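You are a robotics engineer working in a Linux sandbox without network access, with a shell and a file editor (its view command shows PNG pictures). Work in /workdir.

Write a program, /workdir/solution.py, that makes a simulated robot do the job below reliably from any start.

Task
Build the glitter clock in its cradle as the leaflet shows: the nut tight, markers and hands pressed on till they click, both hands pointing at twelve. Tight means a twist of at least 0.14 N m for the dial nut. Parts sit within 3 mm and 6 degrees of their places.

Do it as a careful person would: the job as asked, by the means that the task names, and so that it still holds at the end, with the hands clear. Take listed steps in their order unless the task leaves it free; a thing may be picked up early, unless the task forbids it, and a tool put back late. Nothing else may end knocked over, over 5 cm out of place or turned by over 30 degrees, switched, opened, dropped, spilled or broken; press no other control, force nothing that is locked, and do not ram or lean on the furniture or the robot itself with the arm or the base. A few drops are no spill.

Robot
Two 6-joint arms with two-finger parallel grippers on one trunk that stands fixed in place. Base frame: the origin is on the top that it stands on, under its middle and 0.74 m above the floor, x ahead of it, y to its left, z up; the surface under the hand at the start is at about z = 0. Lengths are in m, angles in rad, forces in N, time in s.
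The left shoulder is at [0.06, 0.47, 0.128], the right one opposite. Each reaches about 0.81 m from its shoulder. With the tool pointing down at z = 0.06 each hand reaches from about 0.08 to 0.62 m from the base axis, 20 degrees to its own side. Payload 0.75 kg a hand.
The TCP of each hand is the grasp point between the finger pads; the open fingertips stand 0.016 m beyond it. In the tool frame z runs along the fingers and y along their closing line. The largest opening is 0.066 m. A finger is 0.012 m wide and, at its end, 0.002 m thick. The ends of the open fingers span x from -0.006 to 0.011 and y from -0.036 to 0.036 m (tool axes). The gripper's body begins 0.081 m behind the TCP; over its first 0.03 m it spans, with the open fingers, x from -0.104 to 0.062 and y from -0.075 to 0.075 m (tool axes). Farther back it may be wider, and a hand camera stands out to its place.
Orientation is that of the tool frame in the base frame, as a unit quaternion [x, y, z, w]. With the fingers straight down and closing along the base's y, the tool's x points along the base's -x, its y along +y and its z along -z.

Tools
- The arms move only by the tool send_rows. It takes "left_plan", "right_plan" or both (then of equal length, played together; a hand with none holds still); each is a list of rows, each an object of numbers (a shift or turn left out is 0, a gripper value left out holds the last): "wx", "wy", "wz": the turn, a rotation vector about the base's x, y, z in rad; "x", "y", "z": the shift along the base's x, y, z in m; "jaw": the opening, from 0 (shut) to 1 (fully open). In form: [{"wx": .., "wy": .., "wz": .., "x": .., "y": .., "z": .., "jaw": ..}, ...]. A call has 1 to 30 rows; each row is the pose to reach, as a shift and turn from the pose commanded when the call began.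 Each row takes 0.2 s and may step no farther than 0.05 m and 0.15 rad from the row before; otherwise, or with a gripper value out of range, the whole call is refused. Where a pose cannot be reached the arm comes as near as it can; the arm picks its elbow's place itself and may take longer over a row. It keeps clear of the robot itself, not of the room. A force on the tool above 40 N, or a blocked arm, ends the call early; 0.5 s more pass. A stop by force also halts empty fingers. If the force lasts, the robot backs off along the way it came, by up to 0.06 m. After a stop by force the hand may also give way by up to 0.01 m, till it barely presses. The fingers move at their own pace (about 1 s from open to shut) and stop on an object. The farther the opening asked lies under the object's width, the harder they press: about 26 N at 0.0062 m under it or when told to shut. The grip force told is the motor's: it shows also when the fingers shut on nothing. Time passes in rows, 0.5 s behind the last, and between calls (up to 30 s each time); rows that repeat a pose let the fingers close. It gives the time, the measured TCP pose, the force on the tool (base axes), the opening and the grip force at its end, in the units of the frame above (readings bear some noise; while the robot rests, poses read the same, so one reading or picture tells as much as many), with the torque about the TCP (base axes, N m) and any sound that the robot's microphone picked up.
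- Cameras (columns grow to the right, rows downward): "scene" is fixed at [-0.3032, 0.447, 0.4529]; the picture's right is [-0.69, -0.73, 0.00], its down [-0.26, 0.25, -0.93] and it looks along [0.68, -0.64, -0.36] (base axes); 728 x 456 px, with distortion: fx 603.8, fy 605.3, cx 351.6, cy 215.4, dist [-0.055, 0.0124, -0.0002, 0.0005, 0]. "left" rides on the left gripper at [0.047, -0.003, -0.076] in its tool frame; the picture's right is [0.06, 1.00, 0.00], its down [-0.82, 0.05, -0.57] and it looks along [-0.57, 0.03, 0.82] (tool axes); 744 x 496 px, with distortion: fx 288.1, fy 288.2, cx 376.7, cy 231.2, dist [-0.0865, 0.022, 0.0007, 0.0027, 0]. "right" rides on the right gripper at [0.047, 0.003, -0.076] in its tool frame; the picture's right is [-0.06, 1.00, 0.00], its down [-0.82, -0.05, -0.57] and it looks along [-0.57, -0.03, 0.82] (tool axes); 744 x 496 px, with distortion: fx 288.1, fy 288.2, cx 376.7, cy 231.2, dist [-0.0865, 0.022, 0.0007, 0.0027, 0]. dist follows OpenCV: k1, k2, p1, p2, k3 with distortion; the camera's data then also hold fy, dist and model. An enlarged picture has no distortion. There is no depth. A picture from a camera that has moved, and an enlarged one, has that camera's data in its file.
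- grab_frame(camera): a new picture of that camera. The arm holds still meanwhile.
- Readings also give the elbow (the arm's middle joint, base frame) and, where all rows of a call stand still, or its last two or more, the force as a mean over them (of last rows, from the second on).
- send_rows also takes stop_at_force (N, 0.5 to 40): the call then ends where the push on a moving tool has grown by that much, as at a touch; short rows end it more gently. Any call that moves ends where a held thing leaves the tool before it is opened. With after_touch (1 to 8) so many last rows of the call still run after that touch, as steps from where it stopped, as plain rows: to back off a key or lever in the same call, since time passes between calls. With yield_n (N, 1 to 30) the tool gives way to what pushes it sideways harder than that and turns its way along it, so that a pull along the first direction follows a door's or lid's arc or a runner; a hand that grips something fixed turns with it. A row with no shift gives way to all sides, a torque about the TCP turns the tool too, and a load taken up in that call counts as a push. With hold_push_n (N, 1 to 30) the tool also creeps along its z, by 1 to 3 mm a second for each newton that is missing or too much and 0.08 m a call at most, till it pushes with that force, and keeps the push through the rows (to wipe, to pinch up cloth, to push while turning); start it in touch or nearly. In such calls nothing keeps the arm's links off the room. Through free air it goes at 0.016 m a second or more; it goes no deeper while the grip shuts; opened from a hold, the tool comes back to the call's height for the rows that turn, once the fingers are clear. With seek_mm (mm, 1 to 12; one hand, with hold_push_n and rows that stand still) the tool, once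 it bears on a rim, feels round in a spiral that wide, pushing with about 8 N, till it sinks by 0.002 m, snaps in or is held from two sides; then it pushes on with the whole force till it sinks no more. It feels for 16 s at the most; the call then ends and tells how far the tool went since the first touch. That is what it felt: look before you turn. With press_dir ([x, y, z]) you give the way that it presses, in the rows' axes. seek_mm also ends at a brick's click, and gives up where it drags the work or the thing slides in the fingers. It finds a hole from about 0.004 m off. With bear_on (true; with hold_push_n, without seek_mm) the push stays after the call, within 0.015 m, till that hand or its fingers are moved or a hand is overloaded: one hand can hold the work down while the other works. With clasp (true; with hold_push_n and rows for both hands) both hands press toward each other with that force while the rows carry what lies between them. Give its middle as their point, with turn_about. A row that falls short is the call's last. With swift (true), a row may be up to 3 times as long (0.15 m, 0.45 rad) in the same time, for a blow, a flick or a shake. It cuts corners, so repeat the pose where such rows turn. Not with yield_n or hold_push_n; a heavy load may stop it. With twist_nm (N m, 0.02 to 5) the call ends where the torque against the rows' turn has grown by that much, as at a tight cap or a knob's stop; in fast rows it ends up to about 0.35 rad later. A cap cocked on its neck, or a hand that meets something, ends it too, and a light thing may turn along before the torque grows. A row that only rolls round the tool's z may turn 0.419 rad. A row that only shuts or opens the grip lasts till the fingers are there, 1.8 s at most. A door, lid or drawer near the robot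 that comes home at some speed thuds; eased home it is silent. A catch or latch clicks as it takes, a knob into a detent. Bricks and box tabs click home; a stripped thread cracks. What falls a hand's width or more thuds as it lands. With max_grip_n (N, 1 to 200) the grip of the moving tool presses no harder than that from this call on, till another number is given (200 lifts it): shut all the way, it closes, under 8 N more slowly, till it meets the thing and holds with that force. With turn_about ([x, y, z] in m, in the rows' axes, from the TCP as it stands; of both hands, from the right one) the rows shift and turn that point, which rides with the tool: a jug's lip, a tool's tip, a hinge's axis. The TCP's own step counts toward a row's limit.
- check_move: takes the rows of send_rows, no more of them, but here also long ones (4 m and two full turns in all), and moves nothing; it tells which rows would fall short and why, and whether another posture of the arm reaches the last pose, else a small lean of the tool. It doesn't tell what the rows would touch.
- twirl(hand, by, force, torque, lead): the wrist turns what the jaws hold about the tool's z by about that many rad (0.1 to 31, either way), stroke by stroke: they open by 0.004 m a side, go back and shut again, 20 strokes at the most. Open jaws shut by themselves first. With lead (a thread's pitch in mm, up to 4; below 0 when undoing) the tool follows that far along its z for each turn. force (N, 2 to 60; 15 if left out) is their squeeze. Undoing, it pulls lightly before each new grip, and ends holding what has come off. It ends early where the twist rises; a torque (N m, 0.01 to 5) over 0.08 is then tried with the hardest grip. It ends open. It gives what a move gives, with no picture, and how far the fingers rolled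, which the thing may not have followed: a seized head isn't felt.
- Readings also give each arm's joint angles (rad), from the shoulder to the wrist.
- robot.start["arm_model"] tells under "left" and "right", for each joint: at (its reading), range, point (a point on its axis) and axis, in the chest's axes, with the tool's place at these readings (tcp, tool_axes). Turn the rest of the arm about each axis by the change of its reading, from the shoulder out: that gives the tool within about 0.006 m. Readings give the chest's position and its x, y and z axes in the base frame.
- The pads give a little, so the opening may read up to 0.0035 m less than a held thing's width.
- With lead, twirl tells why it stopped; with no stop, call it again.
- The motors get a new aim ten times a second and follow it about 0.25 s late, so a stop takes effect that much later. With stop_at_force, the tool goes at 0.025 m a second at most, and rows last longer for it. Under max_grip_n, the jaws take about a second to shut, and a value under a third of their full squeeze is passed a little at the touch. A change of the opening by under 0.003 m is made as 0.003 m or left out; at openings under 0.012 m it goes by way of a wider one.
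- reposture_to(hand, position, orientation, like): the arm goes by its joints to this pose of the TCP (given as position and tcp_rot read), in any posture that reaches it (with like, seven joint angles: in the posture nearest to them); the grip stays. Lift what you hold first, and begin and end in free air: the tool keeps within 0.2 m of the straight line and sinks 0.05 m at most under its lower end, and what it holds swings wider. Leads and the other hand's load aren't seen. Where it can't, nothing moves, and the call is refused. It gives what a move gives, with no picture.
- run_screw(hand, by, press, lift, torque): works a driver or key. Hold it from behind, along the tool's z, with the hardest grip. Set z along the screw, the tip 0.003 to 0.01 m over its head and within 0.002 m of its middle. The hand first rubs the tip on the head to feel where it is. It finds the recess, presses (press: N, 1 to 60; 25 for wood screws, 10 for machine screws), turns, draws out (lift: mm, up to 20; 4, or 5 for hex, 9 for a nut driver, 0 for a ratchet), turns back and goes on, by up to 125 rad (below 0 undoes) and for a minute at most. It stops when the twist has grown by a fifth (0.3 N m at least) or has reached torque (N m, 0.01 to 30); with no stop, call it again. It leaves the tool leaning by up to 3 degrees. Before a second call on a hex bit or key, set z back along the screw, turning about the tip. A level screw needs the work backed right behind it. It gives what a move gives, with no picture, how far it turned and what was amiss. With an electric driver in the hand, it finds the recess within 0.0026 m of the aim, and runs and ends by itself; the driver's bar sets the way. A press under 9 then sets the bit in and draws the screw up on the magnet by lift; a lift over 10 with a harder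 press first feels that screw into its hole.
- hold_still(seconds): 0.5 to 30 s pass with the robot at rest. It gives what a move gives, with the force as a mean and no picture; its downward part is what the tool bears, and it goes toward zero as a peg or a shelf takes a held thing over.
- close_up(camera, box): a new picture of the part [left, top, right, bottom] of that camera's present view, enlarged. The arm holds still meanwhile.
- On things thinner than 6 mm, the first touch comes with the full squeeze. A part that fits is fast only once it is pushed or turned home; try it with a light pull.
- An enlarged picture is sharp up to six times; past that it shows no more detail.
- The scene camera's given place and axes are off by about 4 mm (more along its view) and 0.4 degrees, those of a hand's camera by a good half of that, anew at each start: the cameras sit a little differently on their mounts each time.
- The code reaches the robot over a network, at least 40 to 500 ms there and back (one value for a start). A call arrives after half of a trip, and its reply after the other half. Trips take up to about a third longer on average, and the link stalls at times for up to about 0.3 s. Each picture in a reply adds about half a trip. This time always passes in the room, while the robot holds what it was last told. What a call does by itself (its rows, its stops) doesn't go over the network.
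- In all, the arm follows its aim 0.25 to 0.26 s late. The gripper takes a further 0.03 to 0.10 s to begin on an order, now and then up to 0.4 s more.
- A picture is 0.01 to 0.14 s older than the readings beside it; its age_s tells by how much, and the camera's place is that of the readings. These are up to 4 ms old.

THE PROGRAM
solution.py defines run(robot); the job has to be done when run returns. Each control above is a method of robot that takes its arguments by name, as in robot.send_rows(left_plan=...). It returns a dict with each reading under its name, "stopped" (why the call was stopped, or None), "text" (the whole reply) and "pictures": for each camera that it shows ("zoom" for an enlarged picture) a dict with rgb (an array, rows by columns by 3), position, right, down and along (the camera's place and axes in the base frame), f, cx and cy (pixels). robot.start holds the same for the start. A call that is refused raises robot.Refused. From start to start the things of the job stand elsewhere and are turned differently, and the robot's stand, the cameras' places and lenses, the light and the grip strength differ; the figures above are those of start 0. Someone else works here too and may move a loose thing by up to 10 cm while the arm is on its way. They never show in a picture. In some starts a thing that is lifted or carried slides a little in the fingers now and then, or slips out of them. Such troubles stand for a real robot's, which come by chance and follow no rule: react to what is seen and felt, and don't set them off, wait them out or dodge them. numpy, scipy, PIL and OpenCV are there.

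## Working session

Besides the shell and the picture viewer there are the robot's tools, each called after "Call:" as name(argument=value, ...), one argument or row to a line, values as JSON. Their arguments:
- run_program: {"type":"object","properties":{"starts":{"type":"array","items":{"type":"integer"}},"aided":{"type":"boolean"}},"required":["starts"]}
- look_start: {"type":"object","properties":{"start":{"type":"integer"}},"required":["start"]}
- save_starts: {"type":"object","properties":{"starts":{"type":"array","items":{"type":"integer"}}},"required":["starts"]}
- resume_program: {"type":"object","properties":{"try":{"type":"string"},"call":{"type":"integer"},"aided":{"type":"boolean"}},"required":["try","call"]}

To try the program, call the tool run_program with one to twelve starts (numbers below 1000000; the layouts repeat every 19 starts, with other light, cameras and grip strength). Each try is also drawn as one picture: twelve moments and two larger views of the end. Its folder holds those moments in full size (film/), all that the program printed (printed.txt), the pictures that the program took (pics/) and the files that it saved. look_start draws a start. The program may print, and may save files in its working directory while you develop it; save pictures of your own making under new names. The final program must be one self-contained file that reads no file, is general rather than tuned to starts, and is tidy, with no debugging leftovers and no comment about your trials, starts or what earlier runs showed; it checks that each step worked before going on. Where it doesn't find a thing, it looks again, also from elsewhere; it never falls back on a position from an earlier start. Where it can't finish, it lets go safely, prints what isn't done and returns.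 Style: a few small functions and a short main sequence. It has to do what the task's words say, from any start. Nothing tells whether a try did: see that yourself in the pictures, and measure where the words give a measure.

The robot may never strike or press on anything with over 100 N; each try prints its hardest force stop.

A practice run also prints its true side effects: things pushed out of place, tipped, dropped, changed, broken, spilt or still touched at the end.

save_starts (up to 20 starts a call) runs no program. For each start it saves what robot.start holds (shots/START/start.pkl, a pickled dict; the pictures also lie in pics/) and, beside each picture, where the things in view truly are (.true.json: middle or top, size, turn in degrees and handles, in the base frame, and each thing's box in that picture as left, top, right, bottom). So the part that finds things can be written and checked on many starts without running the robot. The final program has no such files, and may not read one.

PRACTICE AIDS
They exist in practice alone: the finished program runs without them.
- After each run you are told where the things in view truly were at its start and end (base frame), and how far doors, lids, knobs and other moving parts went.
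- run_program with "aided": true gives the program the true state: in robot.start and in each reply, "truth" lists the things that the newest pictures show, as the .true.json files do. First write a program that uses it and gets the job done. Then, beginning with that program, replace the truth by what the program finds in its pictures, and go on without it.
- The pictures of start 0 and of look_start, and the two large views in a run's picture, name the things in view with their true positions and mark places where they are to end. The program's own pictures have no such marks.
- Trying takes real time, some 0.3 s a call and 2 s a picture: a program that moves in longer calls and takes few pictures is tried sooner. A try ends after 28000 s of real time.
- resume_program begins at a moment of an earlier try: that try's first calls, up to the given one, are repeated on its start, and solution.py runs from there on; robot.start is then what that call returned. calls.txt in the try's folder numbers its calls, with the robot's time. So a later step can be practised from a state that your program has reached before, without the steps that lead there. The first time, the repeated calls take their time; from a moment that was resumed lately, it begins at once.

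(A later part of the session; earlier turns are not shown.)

```bash
cd /workdir/dev/src; wc -l *.py; cat a_geom.py; cat b_vision.py
```

```text
  102 a_geom.py
  359 b_vision.py
  227 c_arm.py
  155 d_scene.py
   86 e_survey.py
  134 f_parts.py
  195 g_skills.py
 1258 total
import copy
import itertools

import cv2
import numpy as np
from scipy.optimize import least_squares
from scipy.spatial.transform import Rotation

MM = 0.001
DEG = np.pi / 180
inv = np.linalg.inv
norm = np.linalg.norm


# ---------------------------------------------------------------- poses (4 x 4, also stacked)

def pose(position=(0, 0, 0), axes=np.eye(3)):
    position, axes = np.asarray(position, float), np.asarray(axes, float)
    result = np.zeros(np.broadcast_shapes(position.shape[:-1], axes.shape[:-2]) + (4, 4))
    result[..., :3, :3], result[..., :3, 3], result[..., 3, 3] = axes, position, 1
    return result


def spin(axis, angle):
    """The turn about coordinate axis 0, 1 or 2."""
    result = pose(np.zeros(np.shape(angle) + (3,)))
    i, j = (axis + 1) % 3, (axis + 2) % 3
    result[..., i, i] = result[..., j, j] = np.cos(angle)
    result[..., j, i], result[..., i, j] = np.sin(angle), -np.sin(angle)
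    return result


def from_vector(vector):
    """The pose for a shift followed by a rotation vector."""
    vector = np.array(vector, float)
    return pose(vector[..., :3], Rotation.from_rotvec(vector[..., 3:]).as_matrix())


def to_vector(frame):
    return np.concatenate([frame[..., :3, 3], Rotation.from_matrix(frame[..., :3, :3]).as_rotvec()], -1)


def moved(frame, points):
    return points @ np.swapaxes(frame[..., :3, :3], -1, -2) + frame[..., None, :3, 3]


def difference(goal, start):
    """Shift and turn from one pose to another, in the base's axes."""
    turn = goal[..., :3, :3] @ np.swapaxes(start[..., :3, :3], -1, -2)
    return to_vector(pose(goal[..., :3, 3] - start[..., :3, 3], turn))


def raised(frame, height):
    return pose((0, 0, height)) @ frame


def heading(frame):
    return np.arctan2(frame[1, 0], frame[0, 0])


def wrapped(angle):
    return (angle + np.pi) % (2 * np.pi) - np.pi


def downward(yaw, pitch=0.0):
    """The tool pointing down with its camera behind it, seen along yaw; pitch swings the fingers ahead."""
    return spin(2, yaw) @ spin(1, np.pi - np.asarray(pitch))


# ---------------------------------------------------------------- kinematics

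# The program's tool frame lies between the fingertips: TIP is its place in the frame of the TCP.
UPPER_ARM, FOREARM, TIP = np.array([0.05955, 0, 0.3]), 0.3, np.array([0.0028, 0, 0.016])
HAND = TIP + (0, 0, 0.1997)
LINKS = [(2, pose()), (1, pose(UPPER_ARM)), (1, pose((FOREARM, 0, 0))), (0, pose()), (1, pose()),
         (0, spin(1, np.pi / 2) @ pose(HAND))]
JOINT_LOW = np.array([-2.0, -1.2, -1.25, -1.9, 0.2, -2.9])
JOINT_HIGH = np.array([2.0, 1.17, 1.45, 1.9, 2.1, 2.9])


def link_frames(joints, shoulder):
    """The frame at the end of each link; the last one is the tool's."""
    frames = [pose(shoulder)]
    for index, (axis, link) in enumerate(LINKS):
        frames.append(frames[-1] @ spin(axis, joints[..., index]) @ link)
    return frames[1:]


def solve_joints(tool, shoulder):
    """Elbow-up joint angles for a tool pose; NaN where it is out of reach."""
    wrist = tool[..., :3, 3] - tool[..., :3, :3] @ HAND - shoulder
    upper, bend, span = norm(UPPER_ARM), np.arctan2(UPPER_ARM[0], UPPER_ARM[2]), norm(wrist, axis=-1)
    with np.errstate(invalid="ignore"):
        at_shoulder = np.arccos((upper ** 2 + span ** 2 - FOREARM ** 2) / (2 * upper * span))
        at_elbow = np.arccos((upper ** 2 + FOREARM ** 2 - span ** 2) / (2 * upper * FOREARM))
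    waist = np.arctan2(wrist[..., 1], wrist[..., 0])
    lean = np.arccos(wrist[..., 2] / span) - at_shoulder - bend
    elbow = np.pi / 2 - at_elbow + bend
    rest = spin(1, -lean - elbow) @ spin(2, -waist) @ tool @ spin(1, -np.pi / 2)
    return np.stack([waist, lean, elbow, np.arctan2(rest[..., 1, 0], -rest[..., 2, 0]),
                     np.arccos(np.clip(rest[..., 0, 0], -1, 1)),
                     np.arctan2(rest[..., 0, 1], rest[..., 0, 2])], -1)
from a_geom import *  # DEV


# ---------------------------------------------------------------- pictures and colours

def camera_pose(data):
    axes = np.array([data["right"], data["down"], data["along"]]).T
    return pose(data["position"], Rotation.from_matrix(axes).as_matrix())


def ramp(value, low, high):
    return np.clip((value - low) / (high - low), 0, 1)


# How much a colour looks like a material. Its arguments are logarithms, all zero for the bare table.
def green(red, blue, light):
    return ramp(-red, 0.12, 0.28) * ramp(blue, 0.5, 0.3) * ramp(light, -1.5, -1.1)


def brown(red, blue, light):
    return ramp(red, 0.1, 0.24) * ramp(red + 0.3 * blue, 0.0, 0.1) * ramp(blue, 0.1, -0.05)


def gold(red, blue, light):
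    return ramp(blue, -0.2, -0.5) * ramp(red + 0.3 * blue, 0.1, 0.0)


def black(red, blue, light):
    return ramp(light - 2.5 * np.clip(blue, 0, 0.2), -0.65, -1.15) * ramp(blue, -0.5, -0.25)


def pale(red, blue, light):
    return ramp(blue + 0.4 * red, 0.04, 0.12) * ramp(blue, 0.9, 0.7) * ramp(light, -1.5, -1.1)


def navy(red, blue, light):
    return ramp(blue, 0.6, 0.8)


def plain(red, blue, light):
    return ramp(light, -1.0, -0.6) * ramp(abs(red), 0.2, 0.14) * ramp(blue, -0.25, -0.15) * ramp(blue, 0.6, 0.4)


def paleness(red, blue, light):
    return np.clip(blue + 0.4 * red, -0.05, 0.15)


class Picture:
    """A picture with its camera's true pose and the colour that the table has in that camera."""

    def __init__(self, data, camera, tint=(1, 1, 1), fingers=()):
        self.rgb = cv2.GaussianBlur(data["rgb"].astype(np.float32), (0, 0), 0.8)
        self.size = np.array(self.rgb.shape[1::-1])
        self.focal = np.array([data["f"], data.get("fy", data["f"])])
        self.centre = np.array([data["cx"], data["cy"]])
        self.lens = np.array(data.get("dist", np.zeros(5)), float)
        self.camera = camera
        self.white = np.array(tint) * np.percentile(self.rgb[::8, ::8, 1], 80)
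        self.clear = np.ones(self.rgb.shape[:2], np.uint8)
        self.hide(fingers)

    def hide(self, solids):
        """Leave out what lies behind these convex solids."""
        for solid in solids:
            ahead = solid[(solid - self.camera[:3, 3]) @ self.camera[:3, 2] > 0.005]
            if len(ahead) > 2:
                cv2.fillConvexPoly(self.clear, cv2.convexHull(self.project(ahead).astype(np.int32)), 0)

    def project(self, points):
        local = (points - self.camera[:3, 3]) @ self.camera[:3, :3]
        flat = local[..., :2] / np.maximum(local[..., 2:], 0.005)
        square = np.minimum((flat ** 2).sum(-1, keepdims=True), 4)
        k1, k2, p1, p2 = self.lens[:4]
        skew = np.array([p2, p1])
        bent = flat * (1 + square * (k1 + square * k2) + 2 * (flat @ skew)[..., None]) + square * skew
        return bent * self.focal + self.centre

    def on_level(self, pixels, height):
        """Where the rays of these pixels meet a level plane."""
        matrix = np.array([[self.focal[0], 0, self.centre[0]], [0, self.focal[1], self.centre[1]], [0, 0, 1]])
        flat = cv2.undistortPoints(np.array(pixels, float).reshape(-1, 1, 2), matrix, self.lens)[:, 0]
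        rays = np.c_[flat, np.ones(len(flat))] @ self.camera[:3, :3].T
        return self.camera[:3, 3] + rays * (height - self.camera[2, 3]) / np.minimum(rays[:, 2:], -0.01)

    def sample(self, pixels):
        return cv2.remap(self.rgb, pixels.astype(np.float32), None, cv2.INTER_LINEAR)

    def shows(self, pixels):
        """Which pixels lie in the picture, clear of the fingers."""
        spots = np.clip(pixels, 0, self.size - 1)
        return (spots == pixels).all(-1) & (self.clear[spots[..., 1].astype(int), spots[..., 0].astype(int)] > 0)

    def likeness(self, material, rgb=None):
        logs = np.log(((self.rgb if rgb is None else rgb) + 3) / (self.white + 3).astype(np.float32))
        return material(logs[..., 0] - logs[..., 1], logs[..., 2] - logs[..., 1], logs[..., 1])

    def pixels_per_metre(self, point):
        return self.focal[0] / max((point - self.camera[:3, 3]) @ self.camera[:3, 2], 0.01)


# ---------------------------------------------------------------- shapes of the parts (sizes in mm)

def lathe(*profile, at=(0, 0), sides=32):
    """Points of a round solid from (radius, height) pairs."""
    angles = np.arange(sides) * 2 * np.pi / sides
    return MM * np.array([(at[0] + radius * np.cos(a), at[1] + radius * np.sin(a), z)
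                          for radius, z in profile for a in angles])


def slab(width, length, corner, heights, at=(0, 0)):
    """Points of a plate with round corners."""
    points = lathe(*[(corner, z) for z in heights])
    outward = np.sign(np.round(points[:, :2], 9) + 1e-12 * points[:, 1::-1])
    points[:, :2] += MM * (outward * (width / 2 - corner, length / 2 - corner) + at)
    return points


class Shape:
    """A part: convex solids that make its outline, closed lines marked on its top, and pieces of another colour.

    A part in another attitude is a shape of its own, which knows its `kind` and how that is laid in it.
    """

    def __init__(self, name, material, solids, marks=(), extras=(), kind=None, laying=pose()):
        self.name, self.material, self.solids, self.marks = name, material, solids, marks
        self.extras, self.kind, self.laying, self.pattern = extras, kind or self, laying, None
        self.bulk = [solid for piece in (self, *extras) for solid in piece.solids]
        points = np.vstack(solids)
        self.radius, self.height = norm(points[:, :2], axis=1).max(), points[:, 2].max()
        self.middle, self.size = (points.max(0) + points.min(0)) / 2, np.ptp(points, axis=0)
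        self.blocks = []
        for solid in self.bulk:
            middle, half = (solid.max(0) + solid.min(0))[:2] / 2, np.ptp(solid, axis=0)[:2] / 2
            corner = min((half.sum() - np.abs(solid[:, :2] - middle).sum(1).max()) / (2 - 2 ** 0.5), *half)
            self.blocks.append((middle, half - corner, corner, solid[:, 2].max()))

    def distance(self, points):
        """How far points in the shape's own frame are from it and from all that lies under it."""
        gaps = []
        for middle, core, corner, top in self.blocks:
            beside = norm(np.maximum(np.abs(points[..., :2] - middle) - core, 0), axis=-1) - corner
            gaps.append(outside(beside, points[..., 2] - top))
        return np.min(gaps, 0)


def outside(beside, above):
    return np.where((beside > 0) & (above > 0), np.hypot(beside, above), np.maximum(beside, above))


def marker(radius, height):
    return [lathe((radius - 0.85, 0), (radius, 0.85), (radius, height - 2.2), (radius - 1.05, height - 0.6),
                  (radius - 3.2, height))]


def on_its_side(shape):
    """The shape of a marker that lies with its top toward y."""
    laying = pose((0, -shape.height / 2, shape.radius)) @ spin(0, -np.pi / 2)
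    return Shape("lying " + shape.name, shape.material, [moved(laying, shape.solids[0])], kind=shape, laying=laying)


def clock_hand(*blade):
    corners = [(side * x, y, z) for x, y in blade for side in (-1, 1) for z in (0, 3.8)]
    return [lathe((7.9, 0), (7.9, 8)), MM * np.array(corners)]


def socket_place(hour):
    return 66 * np.array([np.sin(hour * np.pi / 6), np.cos(hour * np.pi / 6)])


TRAY = Shape("tray", green, [slab(130, 175, 7, (6.9, 7))])
CRADLE = Shape("cradle", brown, [slab(140, 140, 9, (0, 13.7)), slab(73, 83, 3, (13, 35), at=(0, 5))]
               + [lathe((6.8, 13), (6.8, 42), at=at) for at in itertools.product((-50, 50), repeat=2)])
SHAFT = Shape("shaft", gold, [lathe((4, 16), (4, 33.3), (3.3, 34)), lathe((1.5, 42.5), (1.5, 48), (1, 48.5))])
MOVEMENT = Shape("movement", black, [slab(56, 56, 3, (0, 16)), slab(18, 20, 3, (0, 16), at=(0, 28))], extras=[SHAFT])
DIAL = Shape("dial", pale, [lathe((80, 1.5), (79.8, 9.6), sides=120)],
             [lathe((7.13 if hour % 3 else 8.7, 10), at=socket_place(hour)) for hour in range(12)])
NUT = Shape("nut", gold, [lathe((10.9, 0), (10.9, 8.8))])
LARGE = Shape("large marker", gold, marker(7.9, 16))
SMALL = Shape("small marker", black, marker(6.3, 15.8))
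POCKETED = Shape("small marker in a pocket", black, [*SMALL.solids, lathe((7.5, 2.9), (7.5, 3))], kind=SMALL)
HOUR_HAND = Shape("hour hand", black, clock_hand((3, 5), (4.4, 24.3), (1.1, 35.6)))
MINUTE_HAND = Shape("minute hand", gold, clock_hand((2.9, 5), (3.8, 41.5), (0.6, 54)))
ROUND, HANDS, LYING = [NUT, LARGE, SMALL], [HOUR_HAND, MINUTE_HAND], [on_its_side(LARGE), on_its_side(SMALL)]


# ---------------------------------------------------------------- fitting a shape to its edges

def contour(picture, shape, frame, count):
    """Points on the shape's outline and marks, their outward normals in the picture, and which are marks."""
    pieces = list(shape.solids) + list(shape.marks)
    hulls = []
    for piece in pieces:
        pixels = picture.project(moved(frame, piece))
        order = cv2.convexHull(pixels.astype(np.float32), returnPoints=False)[:, 0]
        steps = np.roll(pixels[order], -1, 0) - pixels[order]
        lengths = norm(steps, axis=1) + 1e-9
        hulls.append((piece[order], pixels[order], steps[:, ::-1] * (1, -1) / lengths[:, None], lengths))
    spacing = sum(hull[3].sum() for hull in hulls) / count
    found = []
    for index, (corners, _, normals, lengths) in enumerate(hulls):
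        ends = np.r_[0, np.cumsum(lengths)]
        along = np.interp(np.arange(spacing / 2, ends[-1], spacing), ends, np.arange(len(ends)))
        edge = along.astype(int)
        points = corners[edge] + (np.roll(corners, -1, 0) - corners)[edge] * (along - edge)[:, None]
        keep, is_mark = np.ones(len(points), bool), index >= len(shape.solids)
        pixels = picture.project(moved(frame, points))
        for other, (_, outer, sides, _) in enumerate(hulls[:len(shape.solids)]):
            if other != index and not is_mark:
                keep &= (pixels @ sides.T - (outer * sides).sum(1)).max(1) > 1.5
        found.append(np.c_[points, normals[edge], np.full(len(points), is_mark)][keep])
    found = np.vstack(found)
    return found[:, :3], found[:, 3:5], found[:, 5] > 0


def find_edges(picture, material, pixels, normals, is_mark, reach):
    """How far along each normal the material ends, how clearly, and whether that spot is in view."""
    stride = max(1.0, reach / 14)
    offsets = np.arange(-17, 18) * stride
    line = pixels[:, None] + offsets[:, None] * normals[:, None]
    across = stride * normals[:, None, ::-1] * (1, -1)
    colours = np.mean([picture.sample(line + side * across) for side in (-1.5, 0, 1.5)], 0)
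    like, shown = picture.likeness(material, colours), picture.shows(line)
    step = norm(colours[:, 4:-2] - colours[:, 2:-4], axis=2) / picture.white[1]
    lit = ramp(colours[:, 6:, 1] / picture.white[1], 0.15, 0.3)
    ending = np.where(is_mark[:, None], 0.5, np.clip(like[:, :-6] - like[:, 6:], 0, 1)) * lit
    score = step * ending * shown[:, 6:] * shown[:, :-6] * ramp(np.abs(offsets[3:-3]), 1.5 * reach + 1, reach / 3)
    best = score.argmax(1)[:, None]
    near = np.clip(best + np.arange(-2, 3), 0, score.shape[1] - 1)
    peak = np.take_along_axis(step, near, 1)
    peak = np.maximum(peak - peak.max(1, keepdims=True) / 2, 0) + 1e-9
    shift = (offsets[3:-3][near] * peak).sum(1) / peak.sum(1)
    return shift, ramp(score.max(1), 0.01, 0.08), shown[:, 14] & shown[:, 20]


FACE = 10 * MM
PATTERN_STEP, PATCH = 0.3 * MM, 14


def pattern_in(picture, frame, margin=0):
    """The fine glitter pattern on the dial's face as this picture shows it; NaN where it is hidden."""
    axis = np.arange(-270 - margin, 271 + margin) * PATTERN_STEP
    face = np.stack([*np.meshgrid(axis[::10], axis[::10]), np.full((len(axis[::10]),) * 2, FACE)], -1)
    index = np.stack(np.meshgrid(*[np.arange(len(axis), dtype=np.float32) / 10] * 2), -1)
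    pixels = cv2.remap(picture.project(moved(frame, face)).astype(np.float32), index, None, cv2.INTER_LINEAR)
    grey = np.log(picture.sample(pixels).mean(2) + 10)
    detail = np.clip(cv2.GaussianBlur(grey, (0, 0), 0.8) - cv2.GaussianBlur(grey, (0, 0), 5), -0.15, 0.15)
    return np.where(picture.shows(pixels), detail, np.nan)


def find_patches(picture, pattern, frame, reach):
    """Points of the dial's face, the points where their patches of pattern seem to be, and how sure that is."""
    span = int(reach / PATTERN_STEP) + 2
    margin = 10 * (span // 10 + 1)
    seen, found = pattern_in(picture, frame, margin), []
    for row, column in itertools.product(range(PATCH + 14, 520, 22), repeat=2):
        point = (np.array([column, row]) - 270) * PATTERN_STEP
        patch = pattern[row - PATCH:row + PATCH + 1, column - PATCH:column + PATCH + 1]
        if np.isnan(patch).any() or np.isnan(seen[row + margin, column + margin]):
            continue
        window = seen[row + margin - PATCH - span:row + margin + PATCH + span + 1,
                      column + margin - PATCH - span:column + margin + PATCH + span + 1]
        score = cv2.matchTemplate(np.nan_to_num(window), patch, cv2.TM_CCOEFF_NORMED)
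        i, j = np.add(np.unravel_index(score[1:-1, 1:-1].argmax(), (2 * span - 1,) * 2), 1)
        sides = np.array([[score[i, j - 1], score[i - 1, j]], [score[i, j + 1], score[i + 1, j]]])
        fraction = np.clip((sides[1] - sides[0]) / np.maximum(4 * score[i, j] - 2 * sides.sum(0), 1e-6), -1, 1)
        shifted = point + (np.array([j, i]) - span + fraction) * PATTERN_STEP
        found.append([*point, FACE, *shifted, FACE, ramp(score[i, j], 0.4, 0.65)])
    found = np.reshape(found, (-1, 7))
    return found[:, :3], found[:, 3:6], found[:, 6]


class Fit:
    """A shape's pose fitted to pictures, searching ever less far (`reaches`, mm) round its edges or pattern.

    `slack` tells how far (mm, degrees) the shape may plausibly be from the guess, along the axes of `pivot`,
    a frame fixed to the shape.
    """

    def __init__(self, pictures, shape, guess, slack, reaches, count=160, pivot=pose()):
        self.pictures, self.shape, self.pose, self.pivot = pictures, shape, guess, pivot
        spread = np.array(slack) * np.repeat([MM, DEG], 3)
        trust = 4 if shape.pattern is None else 1
        pieces = [(shape, count)] + [(extra, count / 3) for extra in shape.extras]
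        for reach in np.array(reaches) * MM:
            rows = np.vstack([self.equations(picture, reach, *piece) for picture in pictures for piece in pieces])
            slopes, gaps, clarity, shown = rows[:, :6], rows[:, 6], rows[:, 7], rows[:, 8]
            drift, change = to_vector(inv(guess @ pivot) @ self.pose @ pivot), np.zeros(6)
            for tolerance in np.maximum(reach / np.array([1, 2, 3, 4, 6]), 0.12 * MM):
                weights = clarity / (1 + ((gaps - slopes @ change) / tolerance) ** 2) ** 2 / (trust * tolerance) ** 2
                self.information = slopes.T * weights @ slopes
                change = np.linalg.solve(self.information + np.diag(spread ** -2.0),
                                         slopes.T * weights @ gaps - drift / spread ** 2)
            self.pose = self.changed(change)
        self.support = (clarity / (1 + ((gaps - slopes @ change) / (reach / 3)) ** 4)).sum()
        self.match = self.support / max(shown.sum(), count / 5)

    def changed(self, change):
        return self.pose @ self.pivot @ from_vector(change) @ inv(self.pivot)

    def equations(self, picture, reach, shape, count):
        scale = picture.pixels_per_metre(self.pose[:3, 3])
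        if shape.pattern is None:
            points, normals, is_mark = contour(picture, shape, self.pose, count)
            pixels = picture.project(moved(self.pose, points))
            shift, clarity, shown = find_edges(picture, shape.material, pixels, normals, is_mark, reach * scale)
        else:
            points, found, clarity = find_patches(picture, shape.pattern, self.pose, reach)
            shift = (picture.project(moved(self.pose, found)) - picture.project(moved(self.pose, points))).ravel()
            normals = np.tile(np.eye(2), (len(points), 1))
            points, clarity, shown = np.repeat(points, 2, 0), np.repeat(clarity, 2), np.ones(len(shift))
        nudged = picture.project(moved(self.changed(np.eye(7, 6) * 1e-6), points))
        slopes = ((nudged[:6] - nudged[6]) * normals).sum(2).T / 1e-6
        return np.c_[slopes / scale, shift / scale, clarity, shown]


def learn_pattern(pictures, frame):
    """The dial's pattern between its sockets, pooled from pictures of it in this pose."""
    views = np.ma.masked_invalid([pattern_in(picture, frame) for picture in pictures])
    pattern = np.ma.median(views, 0).filled(np.nan).astype(np.float32)
    x, y = np.meshgrid(*[np.arange(-270, 271) * PATTERN_STEP / MM] * 2)
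    for middle, radius in [((0, 0), 5)] + [(socket_place(hour), 7) for hour in range(12)]:
        pattern[np.hypot(x - middle[0], y - middle[1]) < radius] = np.nan
    pattern[np.hypot(x, y) > 79] = np.nan
    return pattern


# ---------------------------------------------------------------- finding things in a wide picture

class Blob:
    """A patch of one material, measured on a level plane."""

    def __init__(self, picture, outline, height):
        self.edge = picture.on_level(outline, height)[:, :2].astype(np.float32)
        middle, sides, angle = cv2.minAreaRect(self.edge)
        self.middle, self.width, self.length = np.array(middle), min(sides), max(sides)
        self.direction = (angle + 90 * (sides[1] > sides[0])) * DEG
        self.area = cv2.contourArea(self.edge)
        self.slant = np.arctan2(norm(self.middle - picture.camera[:2, 3]), picture.camera[2, 3] - height)
        self.whole = picture.shows(outline[:, None] + np.array([(3, 0), (-3, 0), (0, 3), (0, -3)])).all()


def blobs(picture, material, height, smallest):
    """Patches of a material that are at least `smallest` thick."""
    mask = ((picture.likeness(material) > 0.5) & (picture.clear > 0)).astype(np.uint8)
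    outlines = cv2.findContours(mask, cv2.RETR_EXTERNAL, cv2.CHAIN_APPROX_NONE)[0]
    found = [Blob(picture, outline[:, 0], height) for outline in outlines if len(outline) > 16]
    return [blob for blob in found if blob.area > smallest ** 2 and blob.slant < 62 * DEG]


def table_tint(pictures):
    """The commonest colour in the upper part of these raw pictures, with green as 1."""
    rgb = np.vstack([cv2.blur(data["rgb"].astype(np.float32), (3, 3))[:170:4, ::4].reshape(-1, 3)
                     for data in pictures]) + 3
    rgb = rgb[rgb[:, 1] > np.percentile(rgb[:, 1], 30)]
    chroma = np.log(rgb[:, ::2] / rgb[:, 1:2])
    counts, reds, blues = np.histogram2d(*chroma.T, bins=[np.arange(-0.3, 0.5, 0.02), np.arange(-0.7, 0.2, 0.02)])
    i, j = np.unravel_index(cv2.GaussianBlur(counts, (0, 0), 1).argmax(), counts.shape)
    red, blue = np.median(chroma[norm(chroma - (reds[i] + 0.01, blues[j] + 0.01), axis=1) < 0.06], 0)
    return np.exp([red, 0, blue])
```

```bash
cd /workdir/dev/src; cat c_arm.py; cat d_scene.py
```

```text
from b_vision import *  # DEV


# ---------------------------------------------------------------- the arm

class Trouble(Exception):
    """A step did not work out as it should."""


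FULL_OPENING, SAFE_HEIGHT = 0.066, 0.065
ROW_KEYS = ("x", "y", "z", "wx", "wy", "wz")
HOME = np.array([0, 0.05, -0.1, 0, 1.62, 0])
# What the readings miss: the shoulder's place and lean, joint zeros, sag under gravity, the camera's mount.
ERROR_SPREAD = np.repeat([0.008, 0.005, 0.04, 0.015, 0.004, 0.005], [3, 2, 6, 4, 3, 3])
FRICTION, FRICTION_PER_REACH = np.array([1.5, 2, 4, 2.5, 3.5, 1]) / 1000, np.array([0, 35, 8, 0, 0, 0]) / 1000
# How far each joint's aim must lead, per N m at the shoulder, for a push straight down.
GIVE = np.array([0, 1, 0.37, 0, 0, 0]) / 215
# Cuts through a finger, in mm: z, least and greatest x, its inner and outer side beyond half the opening.
FINGER = [(0, -5.5, 5.5, 0, 2), (-5, -7.5, 6.6, 0.5, 4), (-10, -9.4, 7.7, 1, 6.3), (-16, -11.7, 9, 1.5, 9),
          (-26, -15.5, 11, 2.6, 13.3), (-36, -19.5, 13, 3.8, 17.5), (-52, -26, 16.5, 5.5, 24.5), (-72, -32, 25, 7.5, 28)]
BODY = MM * np.array([(x, y, -97) for x in (-24, 18) for y in range(-75, 76, 25)]
                     + [(x, y, -116) for x in (-107, -83, -58) for y in (-25, 0, 25)]
                     + [(x, y, z) for x, z in ((45, -80), (60, -92)) for y in (-12, 12)]
                     + [(x, y, z) for x in (-40, 35) for y in (-40, 40) for z in (-145, -215)])


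def finger_points(opening, side, margin=0.0):
    return np.array([(x * MM + np.sign(x) * margin, side * (opening / 2 + y), z * MM + margin)
                     for z, low, high, inner, outer in FINGER for x in (low, 0, high)
                     for y in (inner * MM - margin, outer * MM + margin)])


class Arm:
    """One arm. Poses given to it and by it are true ones; it turns them into readings with its error model."""

    def __init__(self, robot, side, scene):
        self.robot, self.side, self.scene = robot, side, scene
        self.shoulder = np.array([0.06, 0.47 if side == "left" else -0.47, 0.128])
        self.errors, self.tint, self.calibrated = np.zeros(21), np.ones(3), False
        self.load, self.hold, self.snapped = None, None, False
        self.note(robot.start)
        self.aimed = self.joints
        self.mount = inv(self.reading) @ camera_pose(robot.start["pictures"][side])

    def note(self, reply):
        """Take over the readings of a reply; tells why the call was stopped, if it was."""
        side = self.side
        axes = Rotation.from_quat(reply[side + "_tcp_rot"]).as_matrix()
        self.reading = pose(reply[side + "_position"], axes) @ pose(TIP)
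        self.joints, self.width = solve_joints(self.reading, self.shoulder), reply[side + "_width"]
        self.force, self.reply = np.array(reply[side + "_ft_force"]), reply
        self.snapped |= "snap" in reply.get("text", "")
        return reply.get("stopped")

    def true_tool(self, joints, errors=None):
        errors = self.errors if errors is None else errors
        frames, angles = link_frames(joints, self.shoulder), joints + errors[5:11]
        for index in range(1, 5):
            lever = frames[-1][..., :3, 3] - frames[index - 1][..., :3, 3]
            angles[..., index] += errors[10 + index] * np.cross(frames[index][..., :3, LINKS[index][0]], lever)[..., 2]
        return pose(self.shoulder) @ from_vector([*errors[:5], 0]) @ link_frames(angles, np.zeros(3))[-1]

    def true_camera(self, joints, errors=None):
        errors = self.errors if errors is None else errors
        return self.true_tool(joints, errors) @ self.mount @ from_vector(errors[15:])

    @property
    def tool(self):
        return self.true_tool(self.joints)

    def joints_for(self, tool):
        wanted = solve_joints(tool, self.shoulder)
        joints = wanted - self.errors[5:11]
        for _ in range(3):
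            joints = joints + wrapped(wanted - solve_joints(self.true_tool(joints), self.shoulder))
        return joints

    def bearing(self, point):
        return np.arctan2(point[1] - self.shoulder[1], point[0] - self.shoulder[0])

    def points(self, joints, opening):
        """Points all over the gripper and what it holds, in these postures."""
        load = [moved(self.hold, solid[::1 + len(solid) // 40]) for solid in self.load.solids] if self.load else []
        return moved(self.true_tool(joints), np.vstack([finger_points(opening, -1), finger_points(opening, 1), BODY, *load]))

    def gap(self, joints, opening, ignore=()):
        """How clear of everything the gripper, its load and the arm are in these postures."""
        elbow = (link_frames(joints, self.shoulder)[1] @ pose((-UPPER_ARM[0], 0, 0)))[..., None, :3, 3]
        return np.minimum(self.scene.gap(self.points(joints, opening), ignore), self.scene.room_gap(elbow) - 0.035)

    def awkwardness(self, tools, opening, ignore=(), least=0.0005, ample=0.008):
        """How strained or cramped each of these tool poses is; infinite where it cannot be taken."""
        joints, total = self.joints_for(tools), np.full(tools.shape[:-2], np.inf)
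        valid = ((joints > JOINT_LOW) & (joints < JOINT_HIGH)).all(-1)
        if valid.any():
            gaps = self.gap(joints[valid], opening, ignore)
            strain = (np.maximum(np.abs(joints[valid] - HOME) - (9, 0.8, 0.8, 0.6, 0.7, 1.6), 0) ** 2).sum(1)
            total[valid] = np.where(gaps < least, np.inf, strain + 4 * ramp(gaps, ample, least) ** 2)
        return total

    def in_steps(self, start, goal, step):
        for count in itertools.count(1):
            joints = np.linspace(start, goal, count + 1)
            tools = link_frames(joints, self.shoulder)[-1]
            moves = difference(tools[1:], tools[:-1])
            if norm(moves[:, :3], axis=1).max() < step and norm(moves[:, 3:], axis=1).max() < min(0.14, 4 * step):
                return joints[1:]

    def send(self, aims, opening=None, **options):
        """Change the joints' aims as these do from their first; tells why the arm was stopped, if it was."""
        aims = np.array(aims) - aims[0] + self.aimed
        path = link_frames(aims, self.shoulder)[-1] @ pose(-TIP)
        for first in range(0, len(path) - 1, 22):
            rows = [dict(zip(ROW_KEYS, step)) for step in difference(path[first + 1:first + 23], path[first]).tolist()]
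            if opening is not None:
                rows[0]["jaw"] = float(np.clip(opening / FULL_OPENING, 0, 1))
            stopped = self.note(self.robot.send_rows(**{self.side + "_plan": rows}, **options))
            if stopped:
                self.aimed = self.joints
                return stopped
        self.aimed = aims[-1]

    def anchor(self):
        """Command the present pose outright, so that the joints' aims are known exactly."""
        self.aimed, tcp = self.joints, self.reading @ pose(-TIP)
        self.note(self.robot.reposture_to(hand=self.side, position=tcp[:3, 3].tolist(), like=self.reply[self.side + "_joint angles"],
                                          orientation=Rotation.from_matrix(tcp[:3, :3]).as_quat().tolist()))

    def roll(self, angle, step=0.38, **options):
        """Turn the last joint alone."""
        angles = np.r_[np.linspace(0, angle, int(abs(angle) / step) + 2), angle]
        return self.send(np.outer(angles, np.eye(6)[5]), **options)

    def play(self, postures, rest, opening=None, **options):
        """Send the arm through these postures, leading each joint by the angle that its friction swallows."""
        reach = norm(link_frames(postures[-1], np.zeros(3))[-1][:2, 3])
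        friction, lead, aims = FRICTION + reach * FRICTION_PER_REACH, np.zeros(6), [self.joints]
        for before, after in zip([self.joints, *postures], postures):
            lead = np.clip(lead + 20 * (after - before), -friction, friction)
            aims.extend(self.in_steps(aims[-1], after + lead, 0.046))
        return self.send(aims + aims[-1:] * rest + [postures[-1]], opening, **options)

    def travel(self, tool, opening=None, step=0.035, margin=0.015):
        """Go to a pose through free air, rising toward the home posture on the way if that is needed."""
        ends, wide = np.array([self.joints, self.joints_for(tool)]), max(self.width, opening or 0)
        if not np.isfinite(ends).all():
            raise Trouble("a pose is out of reach")
        for blend in (0, 0.1, 0.2, 0.35, 0.6, 1):
            corners = [ends[0], *(ends + blend * (HOME - ends) * (0, 1, 1, 1, 1, 0)), ends[1]]
            probes = np.vstack([self.in_steps(a, b, 0.008) for a, b in zip([ends[0], *corners], corners)])
            gaps, heights = self.gap(probes, wide), self.points(probes, wide)[..., 2].min(1)
            away = norm(self.true_tool(probes)[:, None, :2, 3] - self.true_tool(ends)[:, :2, 3], axis=2)
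            if ((gaps > np.minimum((gaps[[0, -1]] - MM + away / 6).min(1), margin))
                    & (heights > np.minimum((heights[[0, -1]] - 5 * MM + away / 2).min(1), SAFE_HEIGHT))).all():
                break
        legs = [self.in_steps(a, b, step) for a, b in zip(corners, corners[1:]) if norm(a - b) > 0]
        stopped = self.play(np.vstack(legs or [ends[1]]), 3, opening)
        if stopped:
            raise Trouble(f"the {self.side} arm was stopped on its way: {stopped}")

    def glide(self, tool, step=0.01, rest=4, opening=None, **options):
        """Go straight to a near pose; tells why the arm was stopped, if it was."""
        start = self.tool
        move = to_vector(inv(start) @ tool)
        count = int(max(norm(move[:3]) / step, norm(move[3:]) / min(0.13, 10 * step))) + 1
        joints = self.joints_for(start @ from_vector(np.linspace(0, 1, count + 1)[1:, None] * move))
        if not np.isfinite(joints).all():
            raise Trouble("a pose is out of reach")
        return self.play(joints, rest, opening, **options)

    def settle(self, tool, tolerance=0.7 * MM, tries=5):
        """Creep up to a pose until the soft joints have really got there."""
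        for _ in range(tries):
            miss = difference(tool, self.tool)
            log("   settle", np.round(miss * 1e3, 1))  # DEV
            if norm(miss[:2]) < tolerance and abs(miss[2]) < 3 * tolerance and norm(miss[3:]) < 1.5 * DEG:
                return
            if self.glide(tool):
                raise Trouble("the hand met something")

    def feel(self, tools):
        """Go through poses that something may keep the hand from, and stop pressing on it afterwards."""
        joints = self.joints_for(tools)
        self.play(joints, 3)
        self.send([joints[-1], self.joints])

    def push(self, *forces):
        """Add these forces, one after the other, to a push straight down: the soft joints aim past the touch."""
        return self.send(np.outer([0, *forces], norm(self.reading[:2, 3] - self.shoulder[:2]) * GIVE))

    def press(self, force):
        self.push(*force * np.array([0.3, 0.55, 0.75, 0.9, 1, 1, 1, 1, 0.6, 0.3, 0, 0, 0]))

    def grip(self, opening, **options):
        self.play(self.joints[None], 5, opening, **options)

    def develop(self, data):
        """The picture for a camera's data, with the camera where it truly was."""
        joints = solve_joints(camera_pose(data) @ inv(self.mount), self.shoulder)
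        fingers = [moved(self.true_tool(joints), finger_points(data["opening"], side, MM)) for side in (-1, 1)]
        picture = Picture(data, self.true_camera(joints), self.tint, fingers)
        picture.data, picture.joints = data, joints
        return picture

    def picture(self, target=None, radius=None):
        """A wide picture, or an enlarged one of what lies within a radius round the target."""
        if target is None:
            data = self.robot.grab_frame(camera=self.side)["pictures"][self.side]
        else:
            lens = Picture(self.robot.start["pictures"][self.side], self.true_camera(self.joints))
            middle, half = np.clip(lens.project(target), 40, lens.size - 40), radius * lens.pixels_per_metre(target)
            corners = np.clip(middle + np.outer((-1, 1), (1.2, 1)) * max(half, 41), 0, lens.size - 1)
            data = self.robot.close_up(camera=self.side, box=corners.astype(int).ravel().tolist())["pictures"]["zoom"]
        log_picture(self, data)  # DEV
        return self.develop({**data, "opening": self.width})

    def view(self, target, distance, yaws, slants, drops, costs=0.0, least=0.02):
        """The best tool pose that shows the target from this distance, or None.

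        The line of sight has a yaw and a slant from the vertical; `drop` puts it below the picture's middle.
        """
        yaws, slants, drops, costs = (grid.ravel() for grid in np.broadcast_arrays(yaws, slants, drops, costs))
        sight = 35 * DEG + drops
        behind = np.c_[np.sin(sight), 0 * sight, -np.cos(sight)] * distance - self.mount[:3, 3]
        tools = pose(target) @ downward(self.bearing(target) + yaws, slants - sight) @ pose(behind)
        costs = costs + self.awkwardness(tools, FULL_OPENING, least=least, ample=least + 0.02)
        return tools[costs.argmin()] if np.isfinite(costs.min()) else None
from c_arm import *  # DEV


# ---------------------------------------------------------------- what stands on the table

class Thing:
    """Something in the scene: `sure` once it was seen from close by, `fitted` once it is part of the clock."""

    def __init__(self, shape, frame, sure=False):
        self.shape, self.pose, self.sure, self.fitted = shape, frame, sure, False

    @property
    def place(self):
        return self.pose[:3, 3]

    @property
    def middle(self):
        return (self.pose @ pose(self.shape.middle))[:3, 3]

    def solids(self, margin=0.0):
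        return [moved(self.pose, solid + margin * np.sign(solid - solid.mean(0))) for solid in self.shape.bulk]


TRUNK = Shape("trunk", black, [lathe((55, 0), (55, 110)), lathe((35, 0), (35, 700))])
ARM_BASE = Shape("arm base", black, [lathe((105, 0), (105, 25)), lathe((70, 0), (70, 150))])
STAND = Shape("stand", brown, [lathe((60, 0), (60, 45))])
BIG = [TRAY, CRADLE, MOVEMENT, DIAL]
MAP_STEP, MAP_CORNER, MAP_SIZE = 0.005, np.array([-0.3, -0.9]), (240, 340)
GROUND = np.stack([*np.meshgrid(*[MAP_CORNER[i] + MAP_STEP * np.arange(MAP_SIZE[i]) for i in (0, 1)], indexing="ij"),
                   np.zeros(MAP_SIZE)], -1)


def distance_map(blocked):
    return cv2.distanceTransform((~blocked).astype(np.uint8), cv2.DIST_L2, 5) * MAP_STEP


def look_up(ground_map, points):
    cells = np.clip(np.round((points[..., :2] - MAP_CORNER) / MAP_STEP), 0, np.array(MAP_SIZE) - 1).astype(int)
    return ground_map[cells[..., 0], cells[..., 1]]


def tidied(mask, holes, specks):
    closed = cv2.morphologyEx(mask.astype(np.uint8), cv2.MORPH_CLOSE, np.ones((holes, holes)))
    return cv2.morphologyEx(closed, cv2.MORPH_OPEN, np.ones((specks, specks))) > 0


class Scene:
    """The known things, and maps of the distance to the walls and leaflet and to cloth on the table."""

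    def __init__(self):
        self.fixed = [Thing(TRUNK, pose())] + [Thing(ARM_BASE, pose((0.06, y, 0))) for y in (-0.47, 0.47)]
        self.things = []
        self.room = self.cloth = np.ones(MAP_SIZE)

    def the(self, shape):
        return next((thing for thing in self.things if thing.shape is shape), None)

    def loose(self):
        return [thing for thing in self.things if thing.shape not in BIG and not thing.fitted]

    def move(self, thing, frame):
        """Note a thing's new pose; the parts of the clock move together."""
        change = frame @ inv(thing.pose)
        for other in self.things:
            if other is thing or other.fitted and thing.fitted:
                other.pose = change @ other.pose

    def level(self, place):
        """The height of what a small thing rests on at this place."""
        for shape, top in ((DIAL, FACE), (TRAY, 5 * MM)):
            thing = self.the(shape)
            if thing and shape.distance(moved(inv(thing.pose), np.array([[*place[:2], thing.place[2]]])))[0] < 0:
                return thing.place[2] + top
        return 0.0

    def room_gap(self, points):
        leaning = points - points[..., 2:] * (0.3, 0, 0)
        return look_up(self.room, leaning).min(-1)

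    def gap(self, points, ignore=()):
        """The least distance from each set of points to anything."""
        gaps = np.minimum(points[..., 2], outside(look_up(self.cloth, points) - MAP_STEP, points[..., 2] - 0.045))
        gaps = np.minimum(gaps.min(-1), self.room_gap(points) - MAP_STEP)
        low, high = points.reshape(-1, 3).min(0), points.reshape(-1, 3).max(0)
        for thing in self.fixed + self.things:
            extent = (thing.shape.radius + 0.05,) * 2 + (0.1,)
            if thing not in ignore and (thing.place > low - extent).all() and (thing.place < high + extent).all():
                gaps = np.minimum(gaps, thing.shape.distance(moved(inv(thing.pose), points)).min(-1))
        return gaps

    def chart(self, pictures, dial):
        """Make the maps from wide pictures: the walls and the leaflet are paler than the table."""
        total, weight, cloth = np.zeros((3, *MAP_SIZE))
        for picture in map(copy.deepcopy, pictures):
            picture.hide(dial.solids(0.015))
            pixels = picture.project(GROUND)
            shown = picture.shows(pixels) & ((GROUND - picture.camera[:3, 3]) @ picture.camera[:3, 2] > 0.1)
            colours = picture.sample(pixels)
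            share = shown * picture.likeness(plain, colours)
            total, weight = total + share * picture.likeness(paleness, colours), weight + share
            cloth += shown * (picture.likeness(navy, colours) - 2 * share)
        sums = [cv2.GaussianBlur(layer, (0, 0), 1) + 1e-4 * cv2.GaussianBlur(layer, (0, 0), 12) for layer in (total, weight)]
        shade = sums[0] / (sums[1] + 1e-12)
        x, y = GROUND[..., 0], GROUND[..., 1]
        table = np.median(shade[(abs(x - 0.35) < 0.1) & (abs(y + 0.25) < 0.3)])
        tall = tidied((shade > table + 0.055) & ((x > 0.35) & (y < 0.1) | (x > 0.6) | (x > 0.25) & (y < -0.55)), 3, 13)
        tall = np.logical_or.accumulate(tall | tall[int((0.3 - MAP_CORNER[0]) / MAP_STEP)])
        self.room = distance_map(tall) - distance_map(~tall)
        self.cloth = distance_map(tidied(tidied((cloth > 0.3) & (x > 0.1) & (y > 0), 1, 5), 25, 1))


# ---------------------------------------------------------------- recognising the large things

def best_fit(pictures, shape, guesses, slack, reaches, count=160):
    return max((Fit(pictures, shape, guess, slack, reaches, count) for guess in guesses), key=lambda fit: fit.match)


def twelve_direction(picture, middle):
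    """The dial's yaw from its colours: it is blue at nine and red at three."""
    points = middle + MM * np.array([(x, y, 0) for x in range(-55, 56, 5) for y in range(-55, 56, 5)
                                     if np.hypot(x, y) < 55])
    pixels = picture.project(points)
    redness = picture.likeness(lambda red, blue, light: red - blue / 2, picture.sample(pixels[None]))[0]
    shown = picture.shows(pixels)
    slope = np.linalg.lstsq(np.c_[points[:, :2], np.ones(len(points))][shown], redness[shown], rcond=None)[0]
    return np.arctan2(slope[1], slope[0])


def wall_contrast(picture, frame):
    """How much brighter the wall round the cradle's pocket and notch is than the shade on its two sides."""
    x, y = np.meshgrid(np.arange(-45, 46), np.arange(-45, 52))
    block, pocket, notch = (np.maximum(abs(x) - width / 2, abs(y - middle) - length / 2)
                            for width, length, middle in ((73, 83, 5), (57.5, 57.5, 0), (19, 40, 19)))
    beside = np.maximum(block, -np.minimum(pocket, notch))
    light = np.log(picture.sample(picture.project(moved(frame, MM * np.dstack([x, y, 35 + 0 * x]))))[..., 0] + 10)
    return light[abs(beside + 2) < 1.5].mean() - light[abs(beside - 1.5) < 1.1].mean()


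def spot(picture, shape, level):
    """Fits for all that looks like this large thing in a picture, standing at this level."""
    sides = shape.size[:2]
    top = level + shape.solids[0][:, 2].max()
    for blob in blobs(picture, shape.material, top, 0.6 * sides.min()):
        if blob.width < 0.75 * sides.min() or blob.length > 1.25 * sides.max() + 0.025:
            continue
        if shape is DIAL:
            yaws = [twelve_direction(picture, np.array([*blob.middle, top]))]
        else:
            yaws = blob.direction + np.arange(1, 5, 2 if shape is TRAY else 1) * np.pi / 2
        yield best_fit([picture], shape, [pose((*blob.middle, level)) @ spin(2, yaw) for yaw in yaws],
                       (15, 15, 10, 4, 4, 15), (12, 6, 3), 240)


def levelled(frame, level):
    return pose((*frame[:2, 3], level)) @ spin(2, heading(frame))
```

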